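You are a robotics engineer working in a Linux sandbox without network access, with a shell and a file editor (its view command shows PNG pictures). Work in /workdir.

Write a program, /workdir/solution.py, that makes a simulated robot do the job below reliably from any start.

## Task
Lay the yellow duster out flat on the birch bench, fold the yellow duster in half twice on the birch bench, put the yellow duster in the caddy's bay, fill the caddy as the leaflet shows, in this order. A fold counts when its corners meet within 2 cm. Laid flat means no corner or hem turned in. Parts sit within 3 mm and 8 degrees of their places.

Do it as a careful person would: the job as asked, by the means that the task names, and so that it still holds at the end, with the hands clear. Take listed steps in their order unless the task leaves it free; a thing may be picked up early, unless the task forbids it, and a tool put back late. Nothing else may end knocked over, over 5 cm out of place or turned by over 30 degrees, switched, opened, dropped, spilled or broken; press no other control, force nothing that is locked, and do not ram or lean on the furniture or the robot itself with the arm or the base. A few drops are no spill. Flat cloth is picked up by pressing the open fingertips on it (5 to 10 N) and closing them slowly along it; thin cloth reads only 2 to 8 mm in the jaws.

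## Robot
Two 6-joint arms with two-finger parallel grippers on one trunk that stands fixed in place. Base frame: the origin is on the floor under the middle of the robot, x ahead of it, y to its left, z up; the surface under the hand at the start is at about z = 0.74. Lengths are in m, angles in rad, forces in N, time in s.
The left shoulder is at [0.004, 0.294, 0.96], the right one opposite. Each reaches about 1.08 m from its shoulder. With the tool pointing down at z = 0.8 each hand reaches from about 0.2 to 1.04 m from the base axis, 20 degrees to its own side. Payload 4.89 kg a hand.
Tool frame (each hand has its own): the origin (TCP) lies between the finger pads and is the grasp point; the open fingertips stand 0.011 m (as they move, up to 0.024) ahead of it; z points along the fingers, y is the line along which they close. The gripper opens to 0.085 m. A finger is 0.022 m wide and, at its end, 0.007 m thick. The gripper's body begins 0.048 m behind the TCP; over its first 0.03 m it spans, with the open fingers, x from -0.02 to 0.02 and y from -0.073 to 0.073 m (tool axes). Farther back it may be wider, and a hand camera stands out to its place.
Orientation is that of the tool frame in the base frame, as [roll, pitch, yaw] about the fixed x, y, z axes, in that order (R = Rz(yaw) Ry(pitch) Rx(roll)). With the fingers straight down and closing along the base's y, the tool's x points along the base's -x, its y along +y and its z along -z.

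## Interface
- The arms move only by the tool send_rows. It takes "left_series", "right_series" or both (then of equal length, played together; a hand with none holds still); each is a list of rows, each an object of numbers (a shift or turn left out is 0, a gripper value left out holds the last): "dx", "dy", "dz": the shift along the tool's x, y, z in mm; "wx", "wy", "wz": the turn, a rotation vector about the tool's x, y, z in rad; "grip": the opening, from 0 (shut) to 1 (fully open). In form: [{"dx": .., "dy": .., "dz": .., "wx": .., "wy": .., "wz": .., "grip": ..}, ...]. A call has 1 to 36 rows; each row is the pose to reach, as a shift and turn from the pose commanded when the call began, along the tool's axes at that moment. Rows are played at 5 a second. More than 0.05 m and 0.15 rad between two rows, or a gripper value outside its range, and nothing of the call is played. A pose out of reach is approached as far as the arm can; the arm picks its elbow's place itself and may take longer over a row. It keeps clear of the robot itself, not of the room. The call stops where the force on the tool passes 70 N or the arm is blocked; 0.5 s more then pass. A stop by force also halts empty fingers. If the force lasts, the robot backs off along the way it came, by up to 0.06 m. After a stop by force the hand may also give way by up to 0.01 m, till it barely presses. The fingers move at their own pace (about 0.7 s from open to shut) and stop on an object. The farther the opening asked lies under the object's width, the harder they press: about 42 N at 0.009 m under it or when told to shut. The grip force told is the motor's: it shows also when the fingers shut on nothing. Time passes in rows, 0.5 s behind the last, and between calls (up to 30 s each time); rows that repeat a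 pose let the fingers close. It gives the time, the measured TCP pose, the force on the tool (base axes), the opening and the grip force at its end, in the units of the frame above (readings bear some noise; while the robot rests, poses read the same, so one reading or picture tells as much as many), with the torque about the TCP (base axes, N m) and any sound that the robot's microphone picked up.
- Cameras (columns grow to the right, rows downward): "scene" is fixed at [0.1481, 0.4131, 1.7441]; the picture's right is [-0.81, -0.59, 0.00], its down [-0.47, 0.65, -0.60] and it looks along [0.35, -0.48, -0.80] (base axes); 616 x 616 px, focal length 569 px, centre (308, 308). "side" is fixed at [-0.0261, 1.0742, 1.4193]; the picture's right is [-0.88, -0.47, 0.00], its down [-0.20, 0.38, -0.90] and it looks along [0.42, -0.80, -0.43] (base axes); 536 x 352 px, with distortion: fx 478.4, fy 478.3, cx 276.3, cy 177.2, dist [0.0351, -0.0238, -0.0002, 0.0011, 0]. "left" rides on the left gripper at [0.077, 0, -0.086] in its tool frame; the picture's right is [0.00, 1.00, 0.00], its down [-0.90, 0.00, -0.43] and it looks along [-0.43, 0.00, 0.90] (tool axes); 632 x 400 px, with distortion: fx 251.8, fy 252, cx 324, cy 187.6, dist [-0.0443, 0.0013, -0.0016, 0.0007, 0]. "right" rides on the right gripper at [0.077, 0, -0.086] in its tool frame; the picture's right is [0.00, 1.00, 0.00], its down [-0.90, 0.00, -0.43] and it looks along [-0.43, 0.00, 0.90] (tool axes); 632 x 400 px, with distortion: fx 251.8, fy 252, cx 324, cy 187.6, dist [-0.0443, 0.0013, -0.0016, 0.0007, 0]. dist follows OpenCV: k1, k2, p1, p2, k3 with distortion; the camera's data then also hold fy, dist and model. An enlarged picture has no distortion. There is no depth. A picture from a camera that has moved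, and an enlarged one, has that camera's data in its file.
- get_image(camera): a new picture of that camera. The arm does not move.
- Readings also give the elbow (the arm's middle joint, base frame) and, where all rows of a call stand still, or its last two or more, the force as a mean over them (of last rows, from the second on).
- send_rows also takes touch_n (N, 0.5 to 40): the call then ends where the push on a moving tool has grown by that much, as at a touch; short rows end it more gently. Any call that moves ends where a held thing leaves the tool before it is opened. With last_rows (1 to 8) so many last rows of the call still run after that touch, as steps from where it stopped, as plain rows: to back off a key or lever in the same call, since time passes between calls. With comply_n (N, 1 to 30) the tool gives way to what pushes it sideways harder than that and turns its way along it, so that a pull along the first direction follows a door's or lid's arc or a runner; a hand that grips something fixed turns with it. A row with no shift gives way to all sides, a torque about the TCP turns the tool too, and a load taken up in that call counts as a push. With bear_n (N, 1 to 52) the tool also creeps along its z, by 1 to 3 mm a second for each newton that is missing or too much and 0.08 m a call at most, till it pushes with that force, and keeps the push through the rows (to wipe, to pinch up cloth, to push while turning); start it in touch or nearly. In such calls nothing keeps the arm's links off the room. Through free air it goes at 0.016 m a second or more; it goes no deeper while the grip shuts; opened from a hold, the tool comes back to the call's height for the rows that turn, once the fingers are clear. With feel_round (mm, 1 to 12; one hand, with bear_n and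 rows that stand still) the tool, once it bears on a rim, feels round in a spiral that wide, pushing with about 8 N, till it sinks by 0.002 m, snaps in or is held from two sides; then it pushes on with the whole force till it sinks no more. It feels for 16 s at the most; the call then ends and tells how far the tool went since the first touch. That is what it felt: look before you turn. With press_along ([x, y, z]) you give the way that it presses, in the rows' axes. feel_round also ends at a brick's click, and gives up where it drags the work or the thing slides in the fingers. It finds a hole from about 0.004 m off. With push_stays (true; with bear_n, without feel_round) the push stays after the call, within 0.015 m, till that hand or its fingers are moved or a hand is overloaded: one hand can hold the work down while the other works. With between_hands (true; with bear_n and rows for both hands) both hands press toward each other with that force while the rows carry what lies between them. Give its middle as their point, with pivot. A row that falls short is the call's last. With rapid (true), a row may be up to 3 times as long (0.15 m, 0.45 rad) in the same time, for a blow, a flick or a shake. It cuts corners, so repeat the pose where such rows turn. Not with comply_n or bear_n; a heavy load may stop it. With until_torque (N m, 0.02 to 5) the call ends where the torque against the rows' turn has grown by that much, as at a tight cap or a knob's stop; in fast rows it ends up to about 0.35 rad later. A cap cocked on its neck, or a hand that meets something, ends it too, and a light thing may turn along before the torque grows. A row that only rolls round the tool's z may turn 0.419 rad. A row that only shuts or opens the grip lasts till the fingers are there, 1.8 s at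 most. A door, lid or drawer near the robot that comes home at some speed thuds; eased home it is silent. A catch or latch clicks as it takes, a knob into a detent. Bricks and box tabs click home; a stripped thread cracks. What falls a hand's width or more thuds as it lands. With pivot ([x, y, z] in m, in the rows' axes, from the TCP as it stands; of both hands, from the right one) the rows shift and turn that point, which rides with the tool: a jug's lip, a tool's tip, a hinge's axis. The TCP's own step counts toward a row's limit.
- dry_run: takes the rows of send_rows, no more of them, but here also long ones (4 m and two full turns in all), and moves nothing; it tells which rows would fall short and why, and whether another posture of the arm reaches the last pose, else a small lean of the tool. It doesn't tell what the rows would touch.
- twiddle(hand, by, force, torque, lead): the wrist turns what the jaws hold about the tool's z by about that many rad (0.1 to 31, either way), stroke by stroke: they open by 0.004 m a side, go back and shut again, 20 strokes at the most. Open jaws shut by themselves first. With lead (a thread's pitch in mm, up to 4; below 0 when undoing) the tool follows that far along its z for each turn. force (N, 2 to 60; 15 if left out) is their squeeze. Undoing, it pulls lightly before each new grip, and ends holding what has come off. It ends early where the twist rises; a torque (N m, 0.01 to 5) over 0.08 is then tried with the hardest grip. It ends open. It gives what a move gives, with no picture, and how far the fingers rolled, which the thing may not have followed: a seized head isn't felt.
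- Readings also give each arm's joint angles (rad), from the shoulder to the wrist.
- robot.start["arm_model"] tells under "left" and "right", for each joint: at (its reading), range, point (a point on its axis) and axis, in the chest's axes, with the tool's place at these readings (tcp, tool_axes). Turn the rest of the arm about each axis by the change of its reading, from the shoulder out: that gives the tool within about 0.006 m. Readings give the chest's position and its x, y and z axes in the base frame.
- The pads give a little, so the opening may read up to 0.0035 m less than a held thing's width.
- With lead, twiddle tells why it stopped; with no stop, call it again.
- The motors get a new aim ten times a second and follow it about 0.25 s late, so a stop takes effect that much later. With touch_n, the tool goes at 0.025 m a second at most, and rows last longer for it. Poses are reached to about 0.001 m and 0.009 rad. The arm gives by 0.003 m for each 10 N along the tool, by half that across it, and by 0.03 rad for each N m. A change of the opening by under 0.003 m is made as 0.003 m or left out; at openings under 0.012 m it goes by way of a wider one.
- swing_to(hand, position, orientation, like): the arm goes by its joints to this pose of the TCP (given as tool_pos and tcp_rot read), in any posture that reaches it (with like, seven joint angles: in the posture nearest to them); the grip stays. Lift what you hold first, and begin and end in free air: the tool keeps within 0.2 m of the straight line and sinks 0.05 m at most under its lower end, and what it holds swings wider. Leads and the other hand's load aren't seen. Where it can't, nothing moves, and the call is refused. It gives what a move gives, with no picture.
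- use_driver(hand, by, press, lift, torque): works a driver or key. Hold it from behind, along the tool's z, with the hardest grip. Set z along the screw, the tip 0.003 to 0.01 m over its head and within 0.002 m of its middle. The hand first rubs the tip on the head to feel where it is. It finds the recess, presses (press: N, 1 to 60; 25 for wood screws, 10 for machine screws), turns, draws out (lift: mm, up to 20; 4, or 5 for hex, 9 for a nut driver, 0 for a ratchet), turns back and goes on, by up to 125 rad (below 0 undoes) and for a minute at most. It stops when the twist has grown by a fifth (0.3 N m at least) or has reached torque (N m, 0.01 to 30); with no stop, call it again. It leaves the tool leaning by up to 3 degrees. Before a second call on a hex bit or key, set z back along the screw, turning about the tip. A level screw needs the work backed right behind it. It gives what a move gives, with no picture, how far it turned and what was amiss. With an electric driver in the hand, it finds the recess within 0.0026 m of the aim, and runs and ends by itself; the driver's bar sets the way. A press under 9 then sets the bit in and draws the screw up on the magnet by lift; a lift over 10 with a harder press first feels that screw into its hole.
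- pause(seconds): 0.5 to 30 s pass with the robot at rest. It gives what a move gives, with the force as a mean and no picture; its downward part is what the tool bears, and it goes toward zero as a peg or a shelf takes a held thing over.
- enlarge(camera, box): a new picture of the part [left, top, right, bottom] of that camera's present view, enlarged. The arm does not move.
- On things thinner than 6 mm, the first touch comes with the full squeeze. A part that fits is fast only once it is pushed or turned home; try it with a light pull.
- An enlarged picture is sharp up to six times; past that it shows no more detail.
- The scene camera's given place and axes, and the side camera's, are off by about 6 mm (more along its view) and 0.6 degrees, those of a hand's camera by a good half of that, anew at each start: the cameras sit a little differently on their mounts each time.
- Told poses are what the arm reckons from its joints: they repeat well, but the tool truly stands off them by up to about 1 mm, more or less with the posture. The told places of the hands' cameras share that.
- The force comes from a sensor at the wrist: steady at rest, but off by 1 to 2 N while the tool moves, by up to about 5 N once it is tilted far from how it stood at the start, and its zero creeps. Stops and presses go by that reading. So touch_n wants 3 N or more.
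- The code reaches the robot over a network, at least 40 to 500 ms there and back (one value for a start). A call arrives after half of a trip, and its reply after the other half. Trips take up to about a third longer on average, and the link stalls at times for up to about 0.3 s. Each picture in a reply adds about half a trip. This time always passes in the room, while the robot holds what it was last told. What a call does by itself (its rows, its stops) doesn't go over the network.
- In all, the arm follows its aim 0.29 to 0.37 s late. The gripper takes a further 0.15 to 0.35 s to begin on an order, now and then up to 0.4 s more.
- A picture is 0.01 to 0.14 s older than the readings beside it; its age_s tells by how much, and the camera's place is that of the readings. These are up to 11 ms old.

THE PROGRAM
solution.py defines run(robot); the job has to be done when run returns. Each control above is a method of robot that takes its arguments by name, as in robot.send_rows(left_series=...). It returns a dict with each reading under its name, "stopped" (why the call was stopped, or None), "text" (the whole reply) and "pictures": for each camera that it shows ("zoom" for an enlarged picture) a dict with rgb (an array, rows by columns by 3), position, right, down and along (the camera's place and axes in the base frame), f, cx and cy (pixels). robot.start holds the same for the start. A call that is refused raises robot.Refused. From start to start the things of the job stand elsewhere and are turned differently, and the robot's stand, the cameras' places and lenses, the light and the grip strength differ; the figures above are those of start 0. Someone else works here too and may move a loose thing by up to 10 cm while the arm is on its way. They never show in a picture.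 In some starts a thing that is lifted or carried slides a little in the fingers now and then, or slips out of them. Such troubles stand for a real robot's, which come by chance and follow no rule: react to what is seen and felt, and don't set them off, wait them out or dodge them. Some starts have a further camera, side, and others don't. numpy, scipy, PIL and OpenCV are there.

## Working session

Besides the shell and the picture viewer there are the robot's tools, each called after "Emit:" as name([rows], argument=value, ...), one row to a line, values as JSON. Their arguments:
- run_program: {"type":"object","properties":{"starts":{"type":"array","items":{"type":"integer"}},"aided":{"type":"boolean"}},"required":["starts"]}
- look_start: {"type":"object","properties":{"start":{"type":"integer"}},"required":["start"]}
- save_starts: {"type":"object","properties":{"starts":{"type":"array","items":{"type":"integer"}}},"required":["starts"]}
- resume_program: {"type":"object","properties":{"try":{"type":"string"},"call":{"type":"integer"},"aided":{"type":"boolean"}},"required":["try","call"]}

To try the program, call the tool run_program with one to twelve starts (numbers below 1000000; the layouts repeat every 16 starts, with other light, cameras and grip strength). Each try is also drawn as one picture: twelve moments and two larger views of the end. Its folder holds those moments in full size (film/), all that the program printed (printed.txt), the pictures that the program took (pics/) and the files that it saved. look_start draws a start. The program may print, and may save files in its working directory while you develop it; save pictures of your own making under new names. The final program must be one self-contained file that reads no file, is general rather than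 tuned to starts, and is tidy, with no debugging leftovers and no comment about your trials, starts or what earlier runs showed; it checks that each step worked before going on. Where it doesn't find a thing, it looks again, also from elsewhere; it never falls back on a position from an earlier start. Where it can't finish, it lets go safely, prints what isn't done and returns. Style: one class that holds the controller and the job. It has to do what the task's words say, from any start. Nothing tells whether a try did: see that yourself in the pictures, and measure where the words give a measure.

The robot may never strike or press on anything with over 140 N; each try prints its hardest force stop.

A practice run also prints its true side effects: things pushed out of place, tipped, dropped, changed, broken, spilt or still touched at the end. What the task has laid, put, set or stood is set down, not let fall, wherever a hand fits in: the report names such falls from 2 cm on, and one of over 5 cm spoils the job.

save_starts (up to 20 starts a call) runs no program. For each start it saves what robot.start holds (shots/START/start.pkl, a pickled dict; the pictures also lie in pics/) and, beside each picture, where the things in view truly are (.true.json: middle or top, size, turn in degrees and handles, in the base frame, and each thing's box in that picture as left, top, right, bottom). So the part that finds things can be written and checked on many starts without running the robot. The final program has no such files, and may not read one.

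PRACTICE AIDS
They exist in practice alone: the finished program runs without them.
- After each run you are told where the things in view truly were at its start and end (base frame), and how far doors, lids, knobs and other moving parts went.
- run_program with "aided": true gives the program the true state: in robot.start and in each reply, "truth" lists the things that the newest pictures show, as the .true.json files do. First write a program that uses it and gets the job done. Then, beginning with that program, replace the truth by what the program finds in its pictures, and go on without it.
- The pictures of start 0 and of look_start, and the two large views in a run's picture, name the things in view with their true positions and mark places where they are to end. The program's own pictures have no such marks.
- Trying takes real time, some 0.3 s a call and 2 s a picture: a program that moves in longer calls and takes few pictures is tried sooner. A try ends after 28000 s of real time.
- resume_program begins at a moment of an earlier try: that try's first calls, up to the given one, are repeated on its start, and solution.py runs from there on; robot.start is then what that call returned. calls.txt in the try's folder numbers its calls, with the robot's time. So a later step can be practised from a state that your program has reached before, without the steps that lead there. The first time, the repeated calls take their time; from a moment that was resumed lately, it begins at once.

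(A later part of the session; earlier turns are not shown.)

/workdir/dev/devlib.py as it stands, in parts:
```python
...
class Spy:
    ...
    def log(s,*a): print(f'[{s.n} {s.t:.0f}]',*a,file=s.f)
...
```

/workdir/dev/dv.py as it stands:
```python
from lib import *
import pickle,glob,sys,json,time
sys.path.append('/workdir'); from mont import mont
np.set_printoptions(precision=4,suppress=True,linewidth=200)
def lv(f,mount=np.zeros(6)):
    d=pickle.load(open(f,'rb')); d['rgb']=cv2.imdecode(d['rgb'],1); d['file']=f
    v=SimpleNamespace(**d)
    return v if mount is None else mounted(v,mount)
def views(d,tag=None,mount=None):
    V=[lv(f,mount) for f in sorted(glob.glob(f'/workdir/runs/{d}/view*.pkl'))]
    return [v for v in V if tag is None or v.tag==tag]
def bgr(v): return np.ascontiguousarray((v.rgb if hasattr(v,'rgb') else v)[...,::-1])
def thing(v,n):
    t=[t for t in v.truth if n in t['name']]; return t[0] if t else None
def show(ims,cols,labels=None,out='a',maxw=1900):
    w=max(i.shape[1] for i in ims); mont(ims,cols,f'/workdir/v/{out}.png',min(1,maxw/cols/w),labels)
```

Emit:
run_program(starts=[0,1,2,3,4,5,7,8,10,13,14,15], aided=true)

```text
start 0: the program ran to its end; ended at 522 s after 185 calls; force stops 0; side effects: none; picture: runs/025_start0/film.png
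truly, at the start (base frame, m): yellow duster middle [0.462, 0.335, 0.758], its own corners [[0.462, 0.3, 0.741], [0.361, 0.349, 0.751], [0.391, 0.268, 0.77], [0.593, 0.308, 0.741]], 29% lying open; birch bench top [0.685, 0.07, 0.74], turned 90.0 degrees; caddy's bay top [0.522, 0.105, 0.747], turned -40.0 degrees; finishing caddy middle [0.479, 0.053, 0.754], turned -40.0 degrees; pine stain bottle middle [0.529, -0.273, 0.783], turned -105.0 degrees; cherry stain bottle middle [0.432, -0.406, 0.752], turned 2.0 degrees; mahogany stain bottle middle [0.37, -0.171, 0.783], turned -170.0 degrees; walnut stain bottle middle [0.302, -0.306, 0.752], turned -90.0 degrees; ebony stain bottle middle [0.435, -0.335, 0.783], turned 110.0 degrees; clear wax jar middle [0.374, -0.246, 0.772], turned -3.0 degrees; dark wax jar middle [0.51, -0.205, 0.772], turned -90.0 degrees; gilt cream jar middle [0.44, -0.27, 0.772], turned -90.0 degrees; stubby wax brush middle [0.58, -0.238, 0.81], turned -90.0 degrees; stubby wax brush middle [0.58, -0.302, 0.81], turned -90.0 degrees; stain board middle [0.475, -0.27, 0.756], turned -90.0 degrees; caddy leaflet middle [0.799, 0.128, 0.873], turned -97.0 degrees
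truly, at the end (base frame, m): yellow duster middle [0.443, 0.397, 0.745], its own corners [[0.597, 0.469, 0.741], [0.335, 0.519, 0.741], [0.287, 0.319, 0.744], [0.488, 0.314, 0.746]], 65% lying open; birch bench top [0.685, 0.07, 0.74], turned 90.0 degrees; caddy's bay top [0.522, 0.105, 0.747], turned -40.0 degrees; finishing caddy middle [0.479, 0.053, 0.754], turned -40.0 degrees; pine stain bottle middle [0.529, -0.273, 0.783], turned -105.0 degrees; cherry stain bottle middle [0.432, -0.406, 0.752], turned 2.0 degrees; mahogany stain bottle middle [0.37, -0.171, 0.783], turned -170.0 degrees; walnut stain bottle middle [0.302, -0.306, 0.752], turned -90.0 degrees; ebony stain bottle middle [0.435, -0.335, 0.783], turned 110.0 degrees; clear wax jar middle [0.374, -0.246, 0.772], turned -3.0 degrees; dark wax jar middle [0.51, -0.205, 0.772], turned -90.0 degrees; gilt cream jar middle [0.44, -0.27, 0.772], turned -90.0 degrees; stubby wax brush middle [0.58, -0.238, 0.81], turned -90.0 degrees; stubby wax brush middle [0.58, -0.302, 0.81], turned -90.0 degrees; stain board middle [0.475, -0.27, 0.756], turned -90.0 degrees; teal t-shirt middle [0.653, 0.595, 0.774], its own corners (two of the hem, then the upper outer ends) [[0.722, 0.595, 0.742], [0.666, 0.595, 0.741], [0.625, 0.689, 0.741], [0.712, 0.513, 0.745]], the middle of its top edge [0.562, 0.601, 0.741], 21% lying open

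start 1: the program ran to its end; ended at 531 s after 229 calls; force stops 0; side effects: none; picture: runs/025_start1/film.png
truly, at the start (base frame, m): yellow duster middle [0.619, 0.317, 0.757], its own corners [[0.61, 0.281, 0.741], [0.542, 0.321, 0.741], [0.64, 0.234, 0.753], [0.755, 0.308, 0.741]], 28% lying open; birch bench top [0.785, 0.07, 0.74], turned 90.0 degrees; caddy's bay top [0.663, -0.039, 0.747], turned -93.0 degrees; finishing caddy middle [0.596, -0.035, 0.754], turned -93.0 degrees; pine stain bottle middle [0.392, -0.202, 0.752], turned -85.0 degrees; cherry stain bottle middle [0.599, -0.264, 0.783], turned -96.0 degrees; mahogany stain bottle middle [0.449, -0.282, 0.783], turned 129.0 degrees; walnut stain bottle middle [0.746, -0.178, 0.752], turned -89.0 degrees; ebony stain bottle middle [0.479, -0.238, 0.783], turned -180.0 degrees; clear wax jar middle [0.476, -0.42, 0.759], turned -3.0 degrees; dark wax jar middle [0.569, -0.336, 0.772], turned 140.0 degrees; gilt cream jar middle [0.648, -0.364, 0.772], turned 82.0 degrees; stubby wax brush middle [0.68, -0.238, 0.81], turned -90.0 degrees; stubby wax brush middle [0.68, -0.302, 0.81], turned -90.0 degrees; stain board middle [0.575, -0.27, 0.756], turned -90.0 degrees; caddy leaflet middle [0.906, 0.075, 0.873], turned -86.0 degrees
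truly, at the end (base frame, m): yellow duster middle [0.585, 0.282, 0.745], its own corners [[0.46, 0.144, 0.743], [0.717, 0.166, 0.741], [0.695, 0.406, 0.745], [0.469, 0.409, 0.747]], 84% lying open; birch bench top [0.785, 0.07, 0.74], turned 90.0 degrees; caddy's bay top [0.663, -0.039, 0.747], turned -93.0 degrees; finishing caddy middle [0.596, -0.035, 0.754], turned -93.0 degrees; pine stain bottle middle [0.392, -0.202, 0.752], turned -85.0 degrees; cherry stain bottle middle [0.599, -0.264, 0.783], turned -96.0 degrees; mahogany stain bottle middle [0.449, -0.282, 0.783], turned 129.0 degrees; walnut stain bottle middle [0.746, -0.178, 0.752], turned -89.0 degrees; ebony stain bottle middle [0.479, -0.238, 0.783], turned -180.0 degrees; clear wax jar middle [0.476, -0.42, 0.759], turned -3.0 degrees; dark wax jar middle [0.569, -0.336, 0.772], turned 140.0 degrees; gilt cream jar middle [0.648, -0.364, 0.772], turned 82.0 degrees; stubby wax brush middle [0.68, -0.238, 0.81], turned -90.0 degrees; stubby wax brush middle [0.68, -0.302, 0.81], turned -90.0 degrees; stain board middle [0.575, -0.27, 0.756], turned -90.0 degrees; teal t-shirt middle [0.753, 0.595, 0.774], its own corners (two of the hem, then the upper outer ends) [[0.822, 0.595, 0.742], [0.766, 0.595, 0.741], [0.725, 0.689, 0.741], [0.812, 0.513, 0.745]], the middle of its top edge [0.662, 0.601, 0.741], 21% lying open

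start 2: the program ran to its end; ended at 484 s after 185 calls; force stops 0; side effects: none; picture: runs/025_start2/film.png
truly, at the start (base frame, m): yellow duster middle [0.564, 0.318, 0.753], its own corners [[0.543, 0.282, 0.741], [0.468, 0.325, 0.741], [0.623, 0.28, 0.764], [0.702, 0.315, 0.741]], 28% lying open; birch bench top [0.685, 0.07, 0.74], turned 90.0 degrees; caddy's bay top [0.538, 0.026, 0.747], turned -83.0 degrees; finishing caddy middle [0.471, 0.018, 0.754], turned -83.0 degrees; pine stain bottle middle [0.307, -0.283, 0.752], turned 90.0 degrees; cherry stain bottle middle [0.645, -0.187, 0.752], turned 89.0 degrees; mahogany stain bottle middle [0.5, -0.176, 0.783], turned -108.0 degrees; walnut stain bottle middle [0.643, -0.344, 0.752], turned 88.0 degrees; ebony stain bottle middle [0.427, -0.267, 0.783], turned 143.0 degrees; clear wax jar middle [0.353, -0.224, 0.772], turned -81.0 degrees; dark wax jar middle [0.485, -0.339, 0.772], turned -111.0 degrees; gilt cream jar middle [0.513, -0.24, 0.772], turned -21.0 degrees; stubby wax brush middle [0.58, -0.238, 0.81], turned -90.0 degrees; stubby wax brush middle [0.58, -0.302, 0.81], turned -90.0 degrees; caddy leaflet middle [0.812, 0.061, 0.873], turned -85.0 degrees; stain board middle [0.475, -0.27, 0.756], turned -90.0 degrees
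truly, at the end (base frame, m): yellow duster middle [0.524, 0.337, 0.743], its own corners [[0.368, 0.234, 0.744], [0.616, 0.182, 0.741], [0.65, 0.441, 0.746], [0.429, 0.492, 0.741]], 86% lying open; birch bench top [0.685, 0.07, 0.74], turned 90.0 degrees; caddy's bay top [0.538, 0.026, 0.747], turned -83.0 degrees; finishing caddy middle [0.471, 0.018, 0.754], turned -83.0 degrees; pine stain bottle middle [0.307, -0.283, 0.752], turned 90.0 degrees; cherry stain bottle middle [0.645, -0.187, 0.752], turned 89.0 degrees; mahogany stain bottle middle [0.5, -0.176, 0.783], turned -108.0 degrees; walnut stain bottle middle [0.643, -0.344, 0.752], turned 88.0 degrees; ebony stain bottle middle [0.427, -0.267, 0.783], turned 143.0 degrees; clear wax jar middle [0.353, -0.224, 0.772], turned -81.0 degrees; dark wax jar middle [0.485, -0.339, 0.772], turned -111.0 degrees; gilt cream jar middle [0.513, -0.24, 0.772], turned -21.0 degrees; stubby wax brush middle [0.58, -0.238, 0.81], turned -90.0 degrees; stubby wax brush middle [0.58, -0.302, 0.81], turned -90.0 degrees; stain board middle [0.475, -0.27, 0.756], turned -90.0 degrees; teal t-shirt middle [0.654, 0.595, 0.774], its own corners (two of the hem, then the upper outer ends) [[0.723, 0.595, 0.742], [0.666, 0.595, 0.741], [0.625, 0.689, 0.741], [0.713, 0.513, 0.745]], the middle of its top edge [0.563, 0.6, 0.741], 21% lying open

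start 3: the program ran to its end; ended at 543 s after 219 calls; force stops 0; side effects: none; picture: runs/025_start3/film.png
truly, at the start (base frame, m): yellow duster middle [0.637, 0.338, 0.758], its own corners [[0.622, 0.298, 0.741], [0.554, 0.331, 0.741], [0.678, 0.313, 0.776], [0.766, 0.309, 0.741]], 25% lying open; birch bench top [0.785, 0.07, 0.74], turned 90.0 degrees; caddy's bay top [0.643, -0.033, 0.747], turned -92.0 degrees; finishing caddy middle [0.576, -0.031, 0.754], turned -92.0 degrees; pine stain bottle middle [0.556, -0.332, 0.783], turned -113.0 degrees; cherry stain bottle middle [0.585, -0.413, 0.752], turned 0.0 degrees; mahogany stain bottle middle [0.475, -0.228, 0.783], turned 139.0 degrees; walnut stain bottle middle [0.524, -0.416, 0.752], turned -7.0 degrees; ebony stain bottle middle [0.407, -0.277, 0.752], turned -90.0 degrees; clear wax jar middle [0.406, -0.405, 0.759], turned -25.0 degrees; dark wax jar middle [0.748, -0.401, 0.759], turned -132.0 degrees; gilt cream jar middle [0.54, -0.27, 0.772], turned -90.0 degrees; stubby wax brush middle [0.68, -0.238, 0.81], turned -90.0 degrees; stubby wax brush middle [0.68, -0.302, 0.81], turned -90.0 degrees; stain board middle [0.575, -0.27, 0.756], turned -90.0 degrees; caddy leaflet middle [0.911, -0.036, 0.873], turned -97.0 degrees
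truly, at the end (base frame, m): yellow duster middle [0.605, 0.244, 0.749], its own corners [[0.762, 0.296, 0.757], [0.564, 0.341, 0.741], [0.446, 0.195, 0.742], [0.684, 0.132, 0.756]], 62% lying open; birch bench top [0.785, 0.07, 0.74], turned 90.0 degrees; caddy's bay top [0.643, -0.033, 0.747], turned -92.0 degrees; finishing caddy middle [0.576, -0.031, 0.754], turned -92.0 degrees; pine stain bottle middle [0.556, -0.332, 0.783], turned -113.0 degrees; cherry stain bottle middle [0.585, -0.413, 0.752], turned 0.0 degrees; mahogany stain bottle middle [0.475, -0.228, 0.783], turned 139.0 degrees; walnut stain bottle middle [0.524, -0.416, 0.752], turned -7.0 degrees; ebony stain bottle middle [0.407, -0.277, 0.752], turned -90.0 degrees; clear wax jar middle [0.406, -0.405, 0.759], turned -25.0 degrees; dark wax jar middle [0.748, -0.401, 0.759], turned -132.0 degrees; gilt cream jar middle [0.54, -0.27, 0.772], turned -90.0 degrees; stubby wax brush middle [0.68, -0.238, 0.81], turned -90.0 degrees; stubby wax brush middle [0.68, -0.302, 0.81], turned -90.0 degrees; stain board middle [0.575, -0.27, 0.756], turned -90.0 degrees; teal t-shirt middle [0.753, 0.595, 0.774], its own corners (two of the hem, then the upper outer ends) [[0.822, 0.595, 0.742], [0.766, 0.595, 0.741], [0.725, 0.689, 0.741], [0.812, 0.513, 0.745]], the middle of its top edge [0.662, 0.601, 0.741], 21% lying open

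start 4: the program ran to its end; ended at 545 s after 188 calls; force stops 0; side effects: none; picture: runs/025_start4/film.png
truly, at the start (base frame, m): yellow duster middle [0.628, 0.272, 0.755], its own corners [[0.626, 0.248, 0.741], [0.516, 0.257, 0.743], [0.605, 0.319, 0.77], [0.722, 0.241, 0.741]], 23% lying open; birch bench top [0.785, 0.02, 0.74], turned 90.0 degrees; caddy's bay top [0.65, 0.024, 0.747], turned -85.0 degrees; finishing caddy middle [0.583, 0.018, 0.754], turned -85.0 degrees; pine stain bottle middle [0.497, -0.311, 0.783], turned -16.0 degrees; cherry stain bottle middle [0.541, -0.235, 0.783], turned 113.0 degrees; mahogany stain bottle middle [0.59, -0.37, 0.783], turned 111.0 degrees; walnut stain bottle middle [0.632, -0.24, 0.783], turned -135.0 degrees; ebony stain bottle middle [0.698, -0.226, 0.783], turned 118.0 degrees; clear wax jar middle [0.496, -0.377, 0.772], turned -92.0 degrees; dark wax jar middle [0.632, -0.316, 0.772], turned -17.0 degrees; gilt cream jar middle [0.563, -0.314, 0.772], turned -92.0 degrees; stubby wax brush middle [0.704, -0.287, 0.81], turned -92.0 degrees; stubby wax brush middle [0.702, -0.351, 0.81], turned -92.0 degrees; stain board middle [0.598, -0.315, 0.756], turned -92.0 degrees; caddy leaflet middle [0.907, -0.069, 0.873], turned -90.0 degrees
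truly, at the end (base frame, m): yellow duster middle [0.622, 0.323, 0.744], its own corners [[0.668, 0.21, 0.741], [0.479, 0.239, 0.743], [0.583, 0.472, 0.741], [0.605, 0.381, 0.741]], 66% lying open; birch bench top [0.785, 0.02, 0.74], turned 90.0 degrees; caddy's bay top [0.65, 0.024, 0.747], turned -85.0 degrees; finishing caddy middle [0.583, 0.018, 0.754], turned -85.0 degrees; pine stain bottle middle [0.497, -0.311, 0.783], turned -16.0 degrees; cherry stain bottle middle [0.541, -0.235, 0.783], turned 113.0 degrees; mahogany stain bottle middle [0.59, -0.37, 0.783], turned 111.0 degrees; walnut stain bottle middle [0.632, -0.24, 0.783], turned -135.0 degrees; ebony stain bottle middle [0.698, -0.226, 0.783], turned 118.0 degrees; clear wax jar middle [0.496, -0.377, 0.772], turned -92.0 degrees; dark wax jar middle [0.632, -0.316, 0.772], turned -17.0 degrees; gilt cream jar middle [0.563, -0.314, 0.772], turned -92.0 degrees; stubby wax brush middle [0.704, -0.287, 0.81], turned -92.0 degrees; stubby wax brush middle [0.702, -0.351, 0.81], turned -92.0 degrees; teal t-shirt middle [0.754, 0.545, 0.774], its own corners (two of the hem, then the upper outer ends) [[0.823, 0.545, 0.742], [0.766, 0.545, 0.741], [0.725, 0.639, 0.741], [0.813, 0.463, 0.745]], the middle of its top edge [0.663, 0.55, 0.741], 21% lying open; stain board middle [0.598, -0.315, 0.756], turned -92.0 degrees

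start 5: the program ran to its end; ended at 592 s after 229 calls; force stops 0; side effects: none; picture: runs/025_start5/film.png
truly, at the start (base frame, m): yellow duster middle [0.561, 0.275, 0.756], its own corners [[0.574, 0.267, 0.741], [0.474, 0.256, 0.76], [0.479, 0.232, 0.757], [0.703, 0.278, 0.741]], 29% lying open; birch bench top [0.785, 0.07, 0.74], turned 90.0 degrees; caddy's bay top [0.665, 0.027, 0.747], turned -90.0 degrees; finishing caddy middle [0.598, 0.027, 0.754], turned -90.0 degrees; pine stain bottle middle [0.637, -0.41, 0.752], turned 6.0 degrees; cherry stain bottle middle [0.571, -0.368, 0.783], turned 6.0 degrees; mahogany stain bottle middle [0.395, -0.197, 0.752], turned -89.0 degrees; walnut stain bottle middle [0.631, -0.223, 0.783], turned 59.0 degrees; ebony stain bottle middle [0.568, -0.218, 0.783], turned 80.0 degrees; clear wax jar middle [0.394, -0.275, 0.759], turned -89.0 degrees; dark wax jar middle [0.762, -0.187, 0.759], turned 88.0 degrees; gilt cream jar middle [0.45, -0.343, 0.772], turned -163.0 degrees; stubby wax brush middle [0.68, -0.238, 0.81], turned -90.0 degrees; stubby wax brush middle [0.68, -0.302, 0.81], turned -90.0 degrees; stain board middle [0.575, -0.27, 0.756], turned -90.0 degrees; caddy leaflet middle [0.924, 0.025, 0.873], turned -89.0 degrees
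truly, at the end (base frame, m): yellow duster middle [0.592, 0.315, 0.745], its own corners [[0.667, 0.28, 0.741], [0.46, 0.425, 0.741], [0.485, 0.184, 0.741], [0.731, 0.224, 0.745]], 65% lying open; birch bench top [0.785, 0.07, 0.74], turned 90.0 degrees; caddy's bay top [0.665, 0.027, 0.747], turned -90.0 degrees; finishing caddy middle [0.598, 0.027, 0.754], turned -90.0 degrees; pine stain bottle middle [0.637, -0.41, 0.752], turned 6.0 degrees; cherry stain bottle middle [0.571, -0.368, 0.783], turned 6.0 degrees; mahogany stain bottle middle [0.395, -0.197, 0.752], turned -89.0 degrees; walnut stain bottle middle [0.631, -0.223, 0.783], turned 59.0 degrees; ebony stain bottle middle [0.568, -0.218, 0.783], turned 80.0 degrees; clear wax jar middle [0.394, -0.275, 0.759], turned -89.0 degrees; dark wax jar middle [0.762, -0.187, 0.759], turned 88.0 degrees; gilt cream jar middle [0.45, -0.343, 0.772], turned -163.0 degrees; stubby wax brush middle [0.68, -0.238, 0.81], turned -90.0 degrees; stubby wax brush middle [0.68, -0.302, 0.81], turned -90.0 degrees; teal t-shirt middle [0.754, 0.595, 0.774], its own corners (two of the hem, then the upper outer ends) [[0.823, 0.595, 0.742], [0.766, 0.595, 0.741], [0.725, 0.689, 0.741], [0.813, 0.513, 0.745]], the middle of its top edge [0.663, 0.6, 0.741], 21% lying open; stain board middle [0.575, -0.27, 0.756], turned -90.0 degrees

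start 7: the program ran to its end; ended at 545 s after 230 calls; force stops 0; side effects: none; picture: runs/025_start7/film.png
truly, at the start (base frame, m): yellow duster middle [0.557, 0.267, 0.754], its own corners [[0.544, 0.231, 0.741], [0.465, 0.274, 0.741], [0.482, 0.222, 0.767], [0.705, 0.248, 0.741]], 32% lying open; birch bench top [0.735, 0.07, 0.74], turned 90.0 degrees; caddy's bay top [0.479, -0.004, 0.747], turned 86.0 degrees; finishing caddy middle [0.546, -0.008, 0.754], turned 86.0 degrees; pine stain bottle middle [0.636, -0.186, 0.783], turned 86.0 degrees; cherry stain bottle middle [0.554, -0.137, 0.765], turned -174.0 degrees; mahogany stain bottle middle [0.574, -0.237, 0.783], turned -46.0 degrees; walnut stain bottle middle [0.682, -0.415, 0.752], turned -1.0 degrees; ebony stain bottle middle [0.483, -0.297, 0.783], turned 103.0 degrees; clear wax jar middle [0.492, -0.196, 0.772], turned -109.0 degrees; dark wax jar middle [0.559, -0.344, 0.772], turned -10.0 degrees; gilt cream jar middle [0.347, -0.201, 0.759], turned 86.0 degrees; stubby wax brush middle [0.637, -0.238, 0.81], turned -92.0 degrees; stubby wax brush middle [0.635, -0.302, 0.81], turned -92.0 degrees; caddy leaflet middle [0.861, 0.074, 0.873], turned -86.0 degrees; stain board middle [0.531, -0.267, 0.756], turned -92.0 degrees
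truly, at the end (base frame, m): yellow duster middle [0.559, 0.269, 0.745], its own corners [[0.464, 0.208, 0.744], [0.632, 0.237, 0.75], [0.649, 0.338, 0.744], [0.395, 0.348, 0.741]], 68% lying open; birch bench top [0.735, 0.07, 0.74], turned 90.0 degrees; caddy's bay top [0.479, -0.004, 0.747], turned 86.0 degrees; finishing caddy middle [0.546, -0.008, 0.754], turned 86.0 degrees; pine stain bottle middle [0.636, -0.186, 0.783], turned 86.0 degrees; cherry stain bottle middle [0.554, -0.137, 0.765], turned -174.0 degrees; mahogany stain bottle middle [0.574, -0.237, 0.783], turned -46.0 degrees; walnut stain bottle middle [0.682, -0.415, 0.752], turned -1.0 degrees; ebony stain bottle middle [0.483, -0.297, 0.783], turned 103.0 degrees; clear wax jar middle [0.492, -0.196, 0.772], turned -109.0 degrees; dark wax jar middle [0.559, -0.344, 0.772], turned -10.0 degrees; gilt cream jar middle [0.347, -0.201, 0.759], turned 86.0 degrees; stubby wax brush middle [0.637, -0.238, 0.81], turned -92.0 degrees; stubby wax brush middle [0.635, -0.302, 0.81], turned -92.0 degrees; stain board middle [0.531, -0.267, 0.756], turned -92.0 degrees; teal t-shirt middle [0.703, 0.595, 0.774], its own corners (two of the hem, then the upper outer ends) [[0.772, 0.595, 0.742], [0.716, 0.595, 0.741], [0.675, 0.689, 0.741], [0.762, 0.513, 0.745]], the middle of its top edge [0.612, 0.601, 0.741], 21% lying open

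start 8: the program ran to its end; ended at 485 s after 182 calls; force stops 0; side effects: none; picture: runs/025_start8/film.png
truly, at the start (base frame, m): yellow duster middle [0.491, 0.196, 0.756], its own corners [[0.501, 0.173, 0.751], [0.404, 0.172, 0.764], [0.41, 0.18, 0.758], [0.625, 0.194, 0.741]], 27% lying open; birch bench top [0.735, -0.03, 0.74], turned 90.0 degrees; caddy's bay top [0.549, -0.137, 0.747], turned -173.0 degrees; finishing caddy middle [0.541, -0.07, 0.754], turned -173.0 degrees; pine stain bottle middle [0.647, -0.507, 0.752], turned 5.0 degrees; cherry stain bottle middle [0.652, -0.28, 0.783], turned 148.0 degrees; mahogany stain bottle middle [0.487, -0.347, 0.783], turned 131.0 degrees; walnut stain bottle middle [0.508, -0.299, 0.783], turned -49.0 degrees; ebony stain bottle middle [0.562, -0.372, 0.783], turned -19.0 degrees; clear wax jar middle [0.391, -0.518, 0.759], turned 180.0 degrees; dark wax jar middle [0.488, -0.465, 0.772], turned 72.0 degrees; gilt cream jar middle [0.413, -0.377, 0.772], turned -62.0 degrees; stubby wax brush middle [0.63, -0.338, 0.81], turned -90.0 degrees; stubby wax brush middle [0.63, -0.402, 0.81], turned -90.0 degrees; stain board middle [0.525, -0.37, 0.756], turned -90.0 degrees; caddy leaflet middle [0.857, -0.029, 0.873], turned -81.0 degrees
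truly, at the end (base frame, m): yellow duster middle [0.455, 0.243, 0.747], its own corners [[0.419, 0.229, 0.742], [0.29, 0.281, 0.738], [0.369, 0.214, 0.743], [0.601, 0.226, 0.741]], 46% lying open; birch bench top [0.735, -0.03, 0.74], turned 90.0 degrees; caddy's bay top [0.549, -0.137, 0.747], turned -173.0 degrees; finishing caddy middle [0.541, -0.07, 0.754], turned -173.0 degrees; pine stain bottle middle [0.647, -0.507, 0.752], turned 5.0 degrees; cherry stain bottle middle [0.652, -0.28, 0.783], turned 148.0 degrees; mahogany stain bottle middle [0.487, -0.347, 0.783], turned 131.0 degrees; walnut stain bottle middle [0.508, -0.299, 0.783], turned -49.0 degrees; ebony stain bottle middle [0.562, -0.372, 0.783], turned -19.0 degrees; clear wax jar middle [0.391, -0.518, 0.759], turned 180.0 degrees; dark wax jar middle [0.488, -0.465, 0.772], turned 72.0 degrees; gilt cream jar middle [0.413, -0.377, 0.772], turned -62.0 degrees; stubby wax brush middle [0.63, -0.338, 0.81], turned -90.0 degrees; stubby wax brush middle [0.63, -0.402, 0.81], turned -90.0 degrees; stain board middle [0.525, -0.37, 0.756], turned -90.0 degrees; teal t-shirt middle [0.703, 0.495, 0.774], its own corners (two of the hem, then the upper outer ends) [[0.772, 0.495, 0.742], [0.716, 0.495, 0.741], [0.675, 0.589, 0.741], [0.762, 0.413, 0.745]], the middle of its top edge [0.612, 0.501, 0.741], 21% lying open

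start 10: the program ran to its end; ended at 339 s after 129 calls; force stops 0; side effects: none; picture: runs/025_start10/film.png
truly, at the start (base frame, m): yellow duster middle [0.517, 0.228, 0.756], its own corners [[0.521, 0.203, 0.744], [0.434, 0.223, 0.741], [0.528, 0.167, 0.766], [0.654, 0.203, 0.741]], 29% lying open; birch bench top [0.685, 0.02, 0.74], turned 90.0 degrees; caddy's bay top [0.417, -0.087, 0.747], turned 176.0 degrees; finishing caddy middle [0.421, -0.02, 0.754], turned 176.0 degrees; pine stain bottle middle [0.391, -0.357, 0.783], turned -82.0 degrees; cherry stain bottle middle [0.453, -0.412, 0.783], turned 93.0 degrees; mahogany stain bottle middle [0.458, -0.261, 0.783], turned -150.0 degrees; walnut stain bottle middle [0.558, -0.407, 0.783], turned 169.0 degrees; ebony stain bottle middle [0.488, -0.342, 0.783], turned -11.0 degrees; clear wax jar middle [0.376, -0.414, 0.772], turned 133.0 degrees; dark wax jar middle [0.593, -0.254, 0.772], turned -109.0 degrees; gilt cream jar middle [0.348, -0.249, 0.772], turned -50.0 degrees; stubby wax brush middle [0.583, -0.304, 0.81], turned -93.0 degrees; stubby wax brush middle [0.58, -0.368, 0.81], turned -93.0 degrees; stain board middle [0.477, -0.331, 0.756], turned -93.0 degrees; caddy leaflet middle [0.786, 0.079, 0.873], turned -83.0 degrees
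truly, at the end (base frame, m): yellow duster middle [0.444, 0.302, 0.746], its own corners [[0.397, 0.218, 0.742], [0.39, 0.222, 0.741], [0.376, 0.246, 0.747], [0.427, 0.225, 0.741]], 28% lying open; birch bench top [0.685, 0.02, 0.74], turned 90.0 degrees; caddy's bay top [0.417, -0.087, 0.747], turned 176.0 degrees; finishing caddy middle [0.421, -0.02, 0.754], turned 176.0 degrees; pine stain bottle middle [0.391, -0.357, 0.783], turned -82.0 degrees; cherry stain bottle middle [0.453, -0.412, 0.783], turned 93.0 degrees; mahogany stain bottle middle [0.458, -0.261, 0.783], turned -150.0 degrees; walnut stain bottle middle [0.558, -0.407, 0.783], turned 169.0 degrees; ebony stain bottle middle [0.488, -0.342, 0.783], turned -11.0 degrees; clear wax jar middle [0.376, -0.414, 0.772], turned 133.0 degrees; dark wax jar middle [0.593, -0.254, 0.772], turned -109.0 degrees; gilt cream jar middle [0.348, -0.249, 0.772], turned -50.0 degrees; stubby wax brush middle [0.583, -0.304, 0.81], turned -93.0 degrees; stubby wax brush middle [0.58, -0.368, 0.81], turned -93.0 degrees; teal t-shirt middle [0.653, 0.545, 0.774], its own corners (two of the hem, then the upper outer ends) [[0.722, 0.545, 0.742], [0.666, 0.545, 0.741], [0.625, 0.639, 0.741], [0.712, 0.463, 0.745]], the middle of its top edge [0.562, 0.551, 0.741], 21% lying open; stain board middle [0.477, -0.331, 0.756], turned -93.0 degrees

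start 13: the program ran to its end; ended at 485 s after 187 calls; force stops 0; side effects: none; picture: runs/025_start13/film.png
truly, at the start (base frame, m): yellow duster middle [0.498, 0.248, 0.759], its own corners [[0.512, 0.235, 0.741], [0.418, 0.231, 0.741], [0.429, 0.172, 0.748], [0.63, 0.217, 0.741]], 31% lying open; birch bench top [0.735, 0.02, 0.74], turned 90.0 degrees; caddy's bay top [0.571, 0.089, 0.747], turned -35.0 degrees; finishing caddy middle [0.532, 0.035, 0.754], turned -35.0 degrees; pine stain bottle middle [0.349, -0.236, 0.752], turned -91.0 degrees; cherry stain bottle middle [0.456, -0.35, 0.783], turned -90.0 degrees; mahogany stain bottle middle [0.493, -0.315, 0.783], turned 179.0 degrees; walnut stain bottle middle [0.408, -0.319, 0.783], turned -178.0 degrees; ebony stain bottle middle [0.456, -0.227, 0.783], turned 2.0 degrees; clear wax jar middle [0.394, -0.378, 0.772], turned -23.0 degrees; dark wax jar middle [0.52, -0.369, 0.772], turned -146.0 degrees; gilt cream jar middle [0.649, -0.392, 0.772], turned 92.0 degrees; stubby wax brush middle [0.63, -0.288, 0.81], turned -90.0 degrees; stubby wax brush middle [0.63, -0.352, 0.81], turned -90.0 degrees; stain board middle [0.525, -0.32, 0.756], turned -90.0 degrees; caddy leaflet middle [0.858, 0.037, 0.873], turned -91.0 degrees
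truly, at the end (base frame, m): yellow duster middle [0.359, 0.307, 0.75], its own corners [[0.326, 0.378, 0.706], [0.327, 0.405, 0.741], [0.324, 0.331, 0.742], [0.397, 0.249, 0.741]], 27% lying open; birch bench top [0.735, 0.02, 0.74], turned 90.0 degrees; caddy's bay top [0.567, 0.092, 0.747], turned -35.0 degrees; finishing caddy middle [0.529, 0.037, 0.754], turned -35.0 degrees; pine stain bottle middle [0.349, -0.236, 0.752], turned -91.0 degrees; cherry stain bottle middle [0.456, -0.35, 0.783], turned -90.0 degrees; mahogany stain bottle middle [0.493, -0.315, 0.783], turned 179.0 degrees; walnut stain bottle middle [0.408, -0.319, 0.783], turned -178.0 degrees; ebony stain bottle middle [0.456, -0.227, 0.783], turned 2.0 degrees; clear wax jar middle [0.394, -0.378, 0.772], turned -23.0 degrees; dark wax jar middle [0.52, -0.369, 0.772], turned -146.0 degrees; gilt cream jar middle [0.649, -0.392, 0.772], turned 92.0 degrees; stubby wax brush middle [0.63, -0.288, 0.81], turned -90.0 degrees; stubby wax brush middle [0.63, -0.352, 0.81], turned -90.0 degrees; stain board middle [0.525, -0.32, 0.756], turned -90.0 degrees; teal t-shirt middle [0.703, 0.545, 0.774], its own corners (two of the hem, then the upper outer ends) [[0.772, 0.545, 0.742], [0.716, 0.545, 0.741], [0.675, 0.639, 0.741], [0.762, 0.463, 0.745]], the middle of its top edge [0.612, 0.551, 0.741], 21% lying open

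start 14: the program ran to its end; ended at 101 s after 43 calls; force stops 0; side effects: polish cloth is still touched; picture: runs/025_start14/film.png
truly, at the start (base frame, m): yellow duster middle [0.65, 0.231, 0.756], its own corners [[0.653, 0.195, 0.749], [0.565, 0.22, 0.741], [0.632, 0.141, 0.751], [0.796, 0.227, 0.741]], 29% lying open; birch bench top [0.785, 0.02, 0.74], turned 90.0 degrees; caddy's bay top [0.667, -0.062, 0.747], turned -90.0 degrees; finishing caddy middle [0.6, -0.062, 0.754], turned -90.0 degrees; pine stain bottle middle [0.609, -0.249, 0.783], turned -172.0 degrees; cherry stain bottle middle [0.563, -0.245, 0.783], turned 16.0 degrees; mahogany stain bottle middle [0.445, -0.238, 0.783], turned 47.0 degrees; walnut stain bottle middle [0.449, -0.4, 0.783], turned -153.0 degrees; ebony stain bottle middle [0.653, -0.403, 0.783], turned -72.0 degrees; clear wax jar middle [0.554, -0.467, 0.759], turned -180.0 degrees; dark wax jar middle [0.447, -0.296, 0.772], turned -40.0 degrees; gilt cream jar middle [0.762, -0.36, 0.759], turned 141.0 degrees; stubby wax brush middle [0.68, -0.288, 0.81], turned -90.0 degrees; stubby wax brush middle [0.68, -0.352, 0.81], turned -90.0 degrees; stain board middle [0.575, -0.32, 0.756], turned -90.0 degrees; caddy leaflet middle [0.93, -0.043, 0.873], turned -95.0 degrees
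truly, at the end (base frame, m): yellow duster middle [0.628, 0.296, 0.817], its own corners [[0.55, 0.339, 0.887], [0.533, 0.194, 0.741], [0.775, 0.307, 0.741], [0.681, 0.317, 0.893]], 37% lying open; birch bench top [0.785, 0.02, 0.74], turned 90.0 degrees; caddy's bay top [0.667, -0.062, 0.747], turned -90.0 degrees; finishing caddy middle [0.6, -0.062, 0.754], turned -90.0 degrees; pine stain bottle middle [0.609, -0.249, 0.783], turned -172.0 degrees; cherry stain bottle middle [0.563, -0.245, 0.783], turned 16.0 degrees; mahogany stain bottle middle [0.445, -0.238, 0.783], turned 47.0 degrees; walnut stain bottle middle [0.449, -0.4, 0.783], turned -153.0 degrees; ebony stain bottle middle [0.653, -0.403, 0.783], turned -72.0 degrees; clear wax jar middle [0.554, -0.467, 0.759], turned -180.0 degrees; dark wax jar middle [0.447, -0.296, 0.772], turned -40.0 degrees; gilt cream jar middle [0.762, -0.36, 0.759], turned 141.0 degrees; stubby wax brush middle [0.68, -0.288, 0.81], turned -90.0 degrees; stubby wax brush middle [0.68, -0.352, 0.81], turned -90.0 degrees; teal t-shirt middle [0.753, 0.545, 0.774], its own corners (two of the hem, then the upper outer ends) [[0.822, 0.545, 0.742], [0.766, 0.545, 0.741], [0.725, 0.639, 0.741], [0.812, 0.463, 0.745]], the middle of its top edge [0.662, 0.551, 0.741], 21% lying open; caddy leaflet middle [0.93, -0.043, 0.873], turned -95.0 degrees

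start 15: the program ran to its end; ended at 545 s after 223 calls; force stops 0; side effects: none; picture: runs/025_start15/film.png
truly, at the start (base frame, m): yellow duster middle [0.599, 0.35, 0.756], its own corners [[0.588, 0.31, 0.741], [0.511, 0.343, 0.741], [0.551, 0.268, 0.773], [0.739, 0.335, 0.741]], 29% lying open; birch bench top [0.735, 0.07, 0.74], turned 90.0 degrees; caddy's bay top [0.602, 0.043, 0.747], turned -99.0 degrees; finishing caddy middle [0.536, 0.053, 0.754], turned -99.0 degrees; pine stain bottle middle [0.648, -0.205, 0.783], turned -121.0 degrees; cherry stain bottle middle [0.427, -0.345, 0.783], turned 84.0 degrees; mahogany stain bottle middle [0.4, -0.224, 0.783], turned 73.0 degrees; walnut stain bottle middle [0.562, -0.301, 0.783], turned -120.0 degrees; ebony stain bottle middle [0.549, -0.364, 0.783], turned -178.0 degrees; clear wax jar middle [0.39, -0.279, 0.772], turned -5.0 degrees; dark wax jar middle [0.555, -0.193, 0.772], turned 19.0 degrees; gilt cream jar middle [0.481, -0.27, 0.772], turned -93.0 degrees; stubby wax brush middle [0.622, -0.245, 0.81], turned -93.0 degrees; stubby wax brush middle [0.619, -0.309, 0.81], turned -93.0 degrees; caddy leaflet middle [0.857, 0.058, 0.873], turned -98.0 degrees; stain board middle [0.516, -0.272, 0.756], turned -93.0 degrees
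truly, at the end (base frame, m): yellow duster middle [0.478, 0.369, 0.743], its own corners [[0.423, 0.52, 0.741], [0.397, 0.254, 0.753], [0.427, 0.222, 0.741], [0.446, 0.466, 0.741]], 52% lying open; birch bench top [0.735, 0.07, 0.74], turned 90.0 degrees; caddy's bay top [0.602, 0.043, 0.747], turned -99.0 degrees; finishing caddy middle [0.536, 0.053, 0.754], turned -99.0 degrees; pine stain bottle middle [0.648, -0.205, 0.783], turned -121.0 degrees; cherry stain bottle middle [0.427, -0.345, 0.783], turned 84.0 degrees; mahogany stain bottle middle [0.4, -0.224, 0.783], turned 73.0 degrees; walnut stain bottle middle [0.562, -0.301, 0.783], turned -120.0 degrees; ebony stain bottle middle [0.549, -0.364, 0.783], turned -178.0 degrees; clear wax jar middle [0.39, -0.279, 0.772], turned -5.0 degrees; dark wax jar middle [0.555, -0.193, 0.772], turned 19.0 degrees; gilt cream jar middle [0.481, -0.27, 0.772], turned -93.0 degrees; stubby wax brush middle [0.622, -0.245, 0.81], turned -93.0 degrees; stubby wax brush middle [0.619, -0.309, 0.81], turned -93.0 degrees; stain board middle [0.516, -0.272, 0.756], turned -93.0 degrees; teal t-shirt middle [0.703, 0.595, 0.774], its own corners (two of the hem, then the upper outer ends) [[0.772, 0.595, 0.742], [0.716, 0.595, 0.741], [0.675, 0.689, 0.741], [0.762, 0.513, 0.745]], the middle of its top edge [0.612, 0.601, 0.741], 21% lying open
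```

```bash
cd /workdir/dev; cat > sm.py <<'E'
import sys,glob,re
for d in sorted(glob.glob('/workdir/runs/%s_*'%sys.argv[1]),key=lambda d:int(d.split('start')[1])):
    out=[d.split('/')[-1][9:]]
    for l in open(d+'/log.txt'):
        if 'VARIANT' in l: out.append(l.split('VARIANT')[1].strip()+':')
        elif 'SHAPE' in l: m=re.search(r'stage (\d).*open ([\d.]+)',l); out.append((m[2][1:] if m[2][0]=='0' else m[2])+('/s'+m[1] if m[1]!='0' else '') if m else '?')
        elif '] plan' in l: out.append('E' if l.strip().endswith('5') else 'r')
        elif 'pinched' in l:
            w=[float(x)*1000 for x in re.findall(r'-?\d\.\d+',l.split('pinched')[1])]; n=len(w)//2
            if 'None' not in l or min(w[n:])<.7 or max(w[n:])>5.5: out.append('(%s)'%','.join('%.0f'%x for x in w))
        elif '  !' in l: out.append('!'+re.sub(r".*\['",'',l).strip()[:int(sys.argv[2]) if len(sys.argv)>2 else 60].replace('stopped in row','row').replace('the held thing left the tool','LOST'))
        elif 'Error' in l: out.append(l.strip()[:120])
    print(' '.join(out))
E
python3 sm.py 025
```

```text
0 E- A: .29 E .55 E .70 E .68 E (2,10,2,9) .93 E .83 E !row 4 (left hand): LOST;  (0,2,0,2) .82 r !right hand out of reach, approached as far as the arm can: r !right hand out of reach, approached as far as the arm can: r .63 E .65
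1 S1 B: .28 r .56 r (6,8,2,6) .65 r .74 r (2,9,2,9) .85 r .88 r (3,10,3,10) .88 r .92 r .84
2 E-o C: .28 E (2,8,2,7) .83 r !row 6 (right hand): LOST; (2,7,2,0) .84 r .86 E 1.00 r (2,8,2,8) !row 6 (right hand): LOST; .33/s1 r (7,2,6,2) .31 r .39 E .86
3 S2 A: .25 r .44 r !right hand out of reach, approached as far as the arm can: r .54 r .63 r !row 5 (right hand): LOST; (2,0,2,0) .65 r !right hand out of reach, approached as far as the arm can: r .65 r .69 r !right hand out of reach, approached as far as the arm can: r .64 r !right hand out of reach, approached as far as the arm can: r .62
4 E- B: .23 r .29 r .31 E .60 r .78 E .61 r .81 E .43 E .66
5 S2Eo A: .29 E (10,2,10,2) .69 r !row 9 (left hand): LOST;  (44,36,38,36) .67 r !right hand out of reach, approached as far as the arm can: r .62 E .62 r .76 E .71 r !right hand out of reach, approached as far as the arm can: r .76 E .65
7 S1o C: .32 r (9,2,9,2) .72 r (7,6,7,2) .66 r .90 r !right hand out of reach, approached as far as the arm can: r .90 r .83 r .73 r .63 r !row 20 (left hand): LOST; .68
8 E-o B: .27 E (10,3,10,3) .52 E (10,3,10,3) .54 r .78 r .59 E .62 E (9,2,9,2) .75 E (9,2,9,2) !row 10 (left hand): LOST; .48 r !row 4 (left hand): LOST;  (0,2,0,2) .46
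10 S2E C: .29 E .62 E .77 E (9,2,9,2) .98 r .52/s1 r raise RuntimeError(f"the arm didn't get to its goal: {stopped or 'out of reach'}") RuntimeError: the arm didn't get to its goal: out of reach
13 E-o A: .31 r !row 11 (left hand): LOST; (26,27,26,26) !row 5 (right hand): LOST; .30 E !row 5 (right hand): LOST; (3,0,3,0) .33 E .36 r .49 r .63 r .59 E .56 r .27
14 S2o B: .29 r (9,4,10,2) .65 r !row 8 (left hand): the arm was blocked (arm near  raise RuntimeError(f"the arms were stopped: {stopped}") RuntimeError: the arms were stopped: stopped in row 8 (left hand): the arm was blocked (arm near the other arm); the com
15 S1E A: .29 E (10,2,10,2) .77 E .84 E .79 E .87 E .87 E .86 r .95 r .52/s1
```

```bash
cd /workdir/dev; timeout 550 python3 vc.py 9 025_start2 025_start10 025_start15 025_start0 025_start1 025_start7
```

```text
(no output)
```

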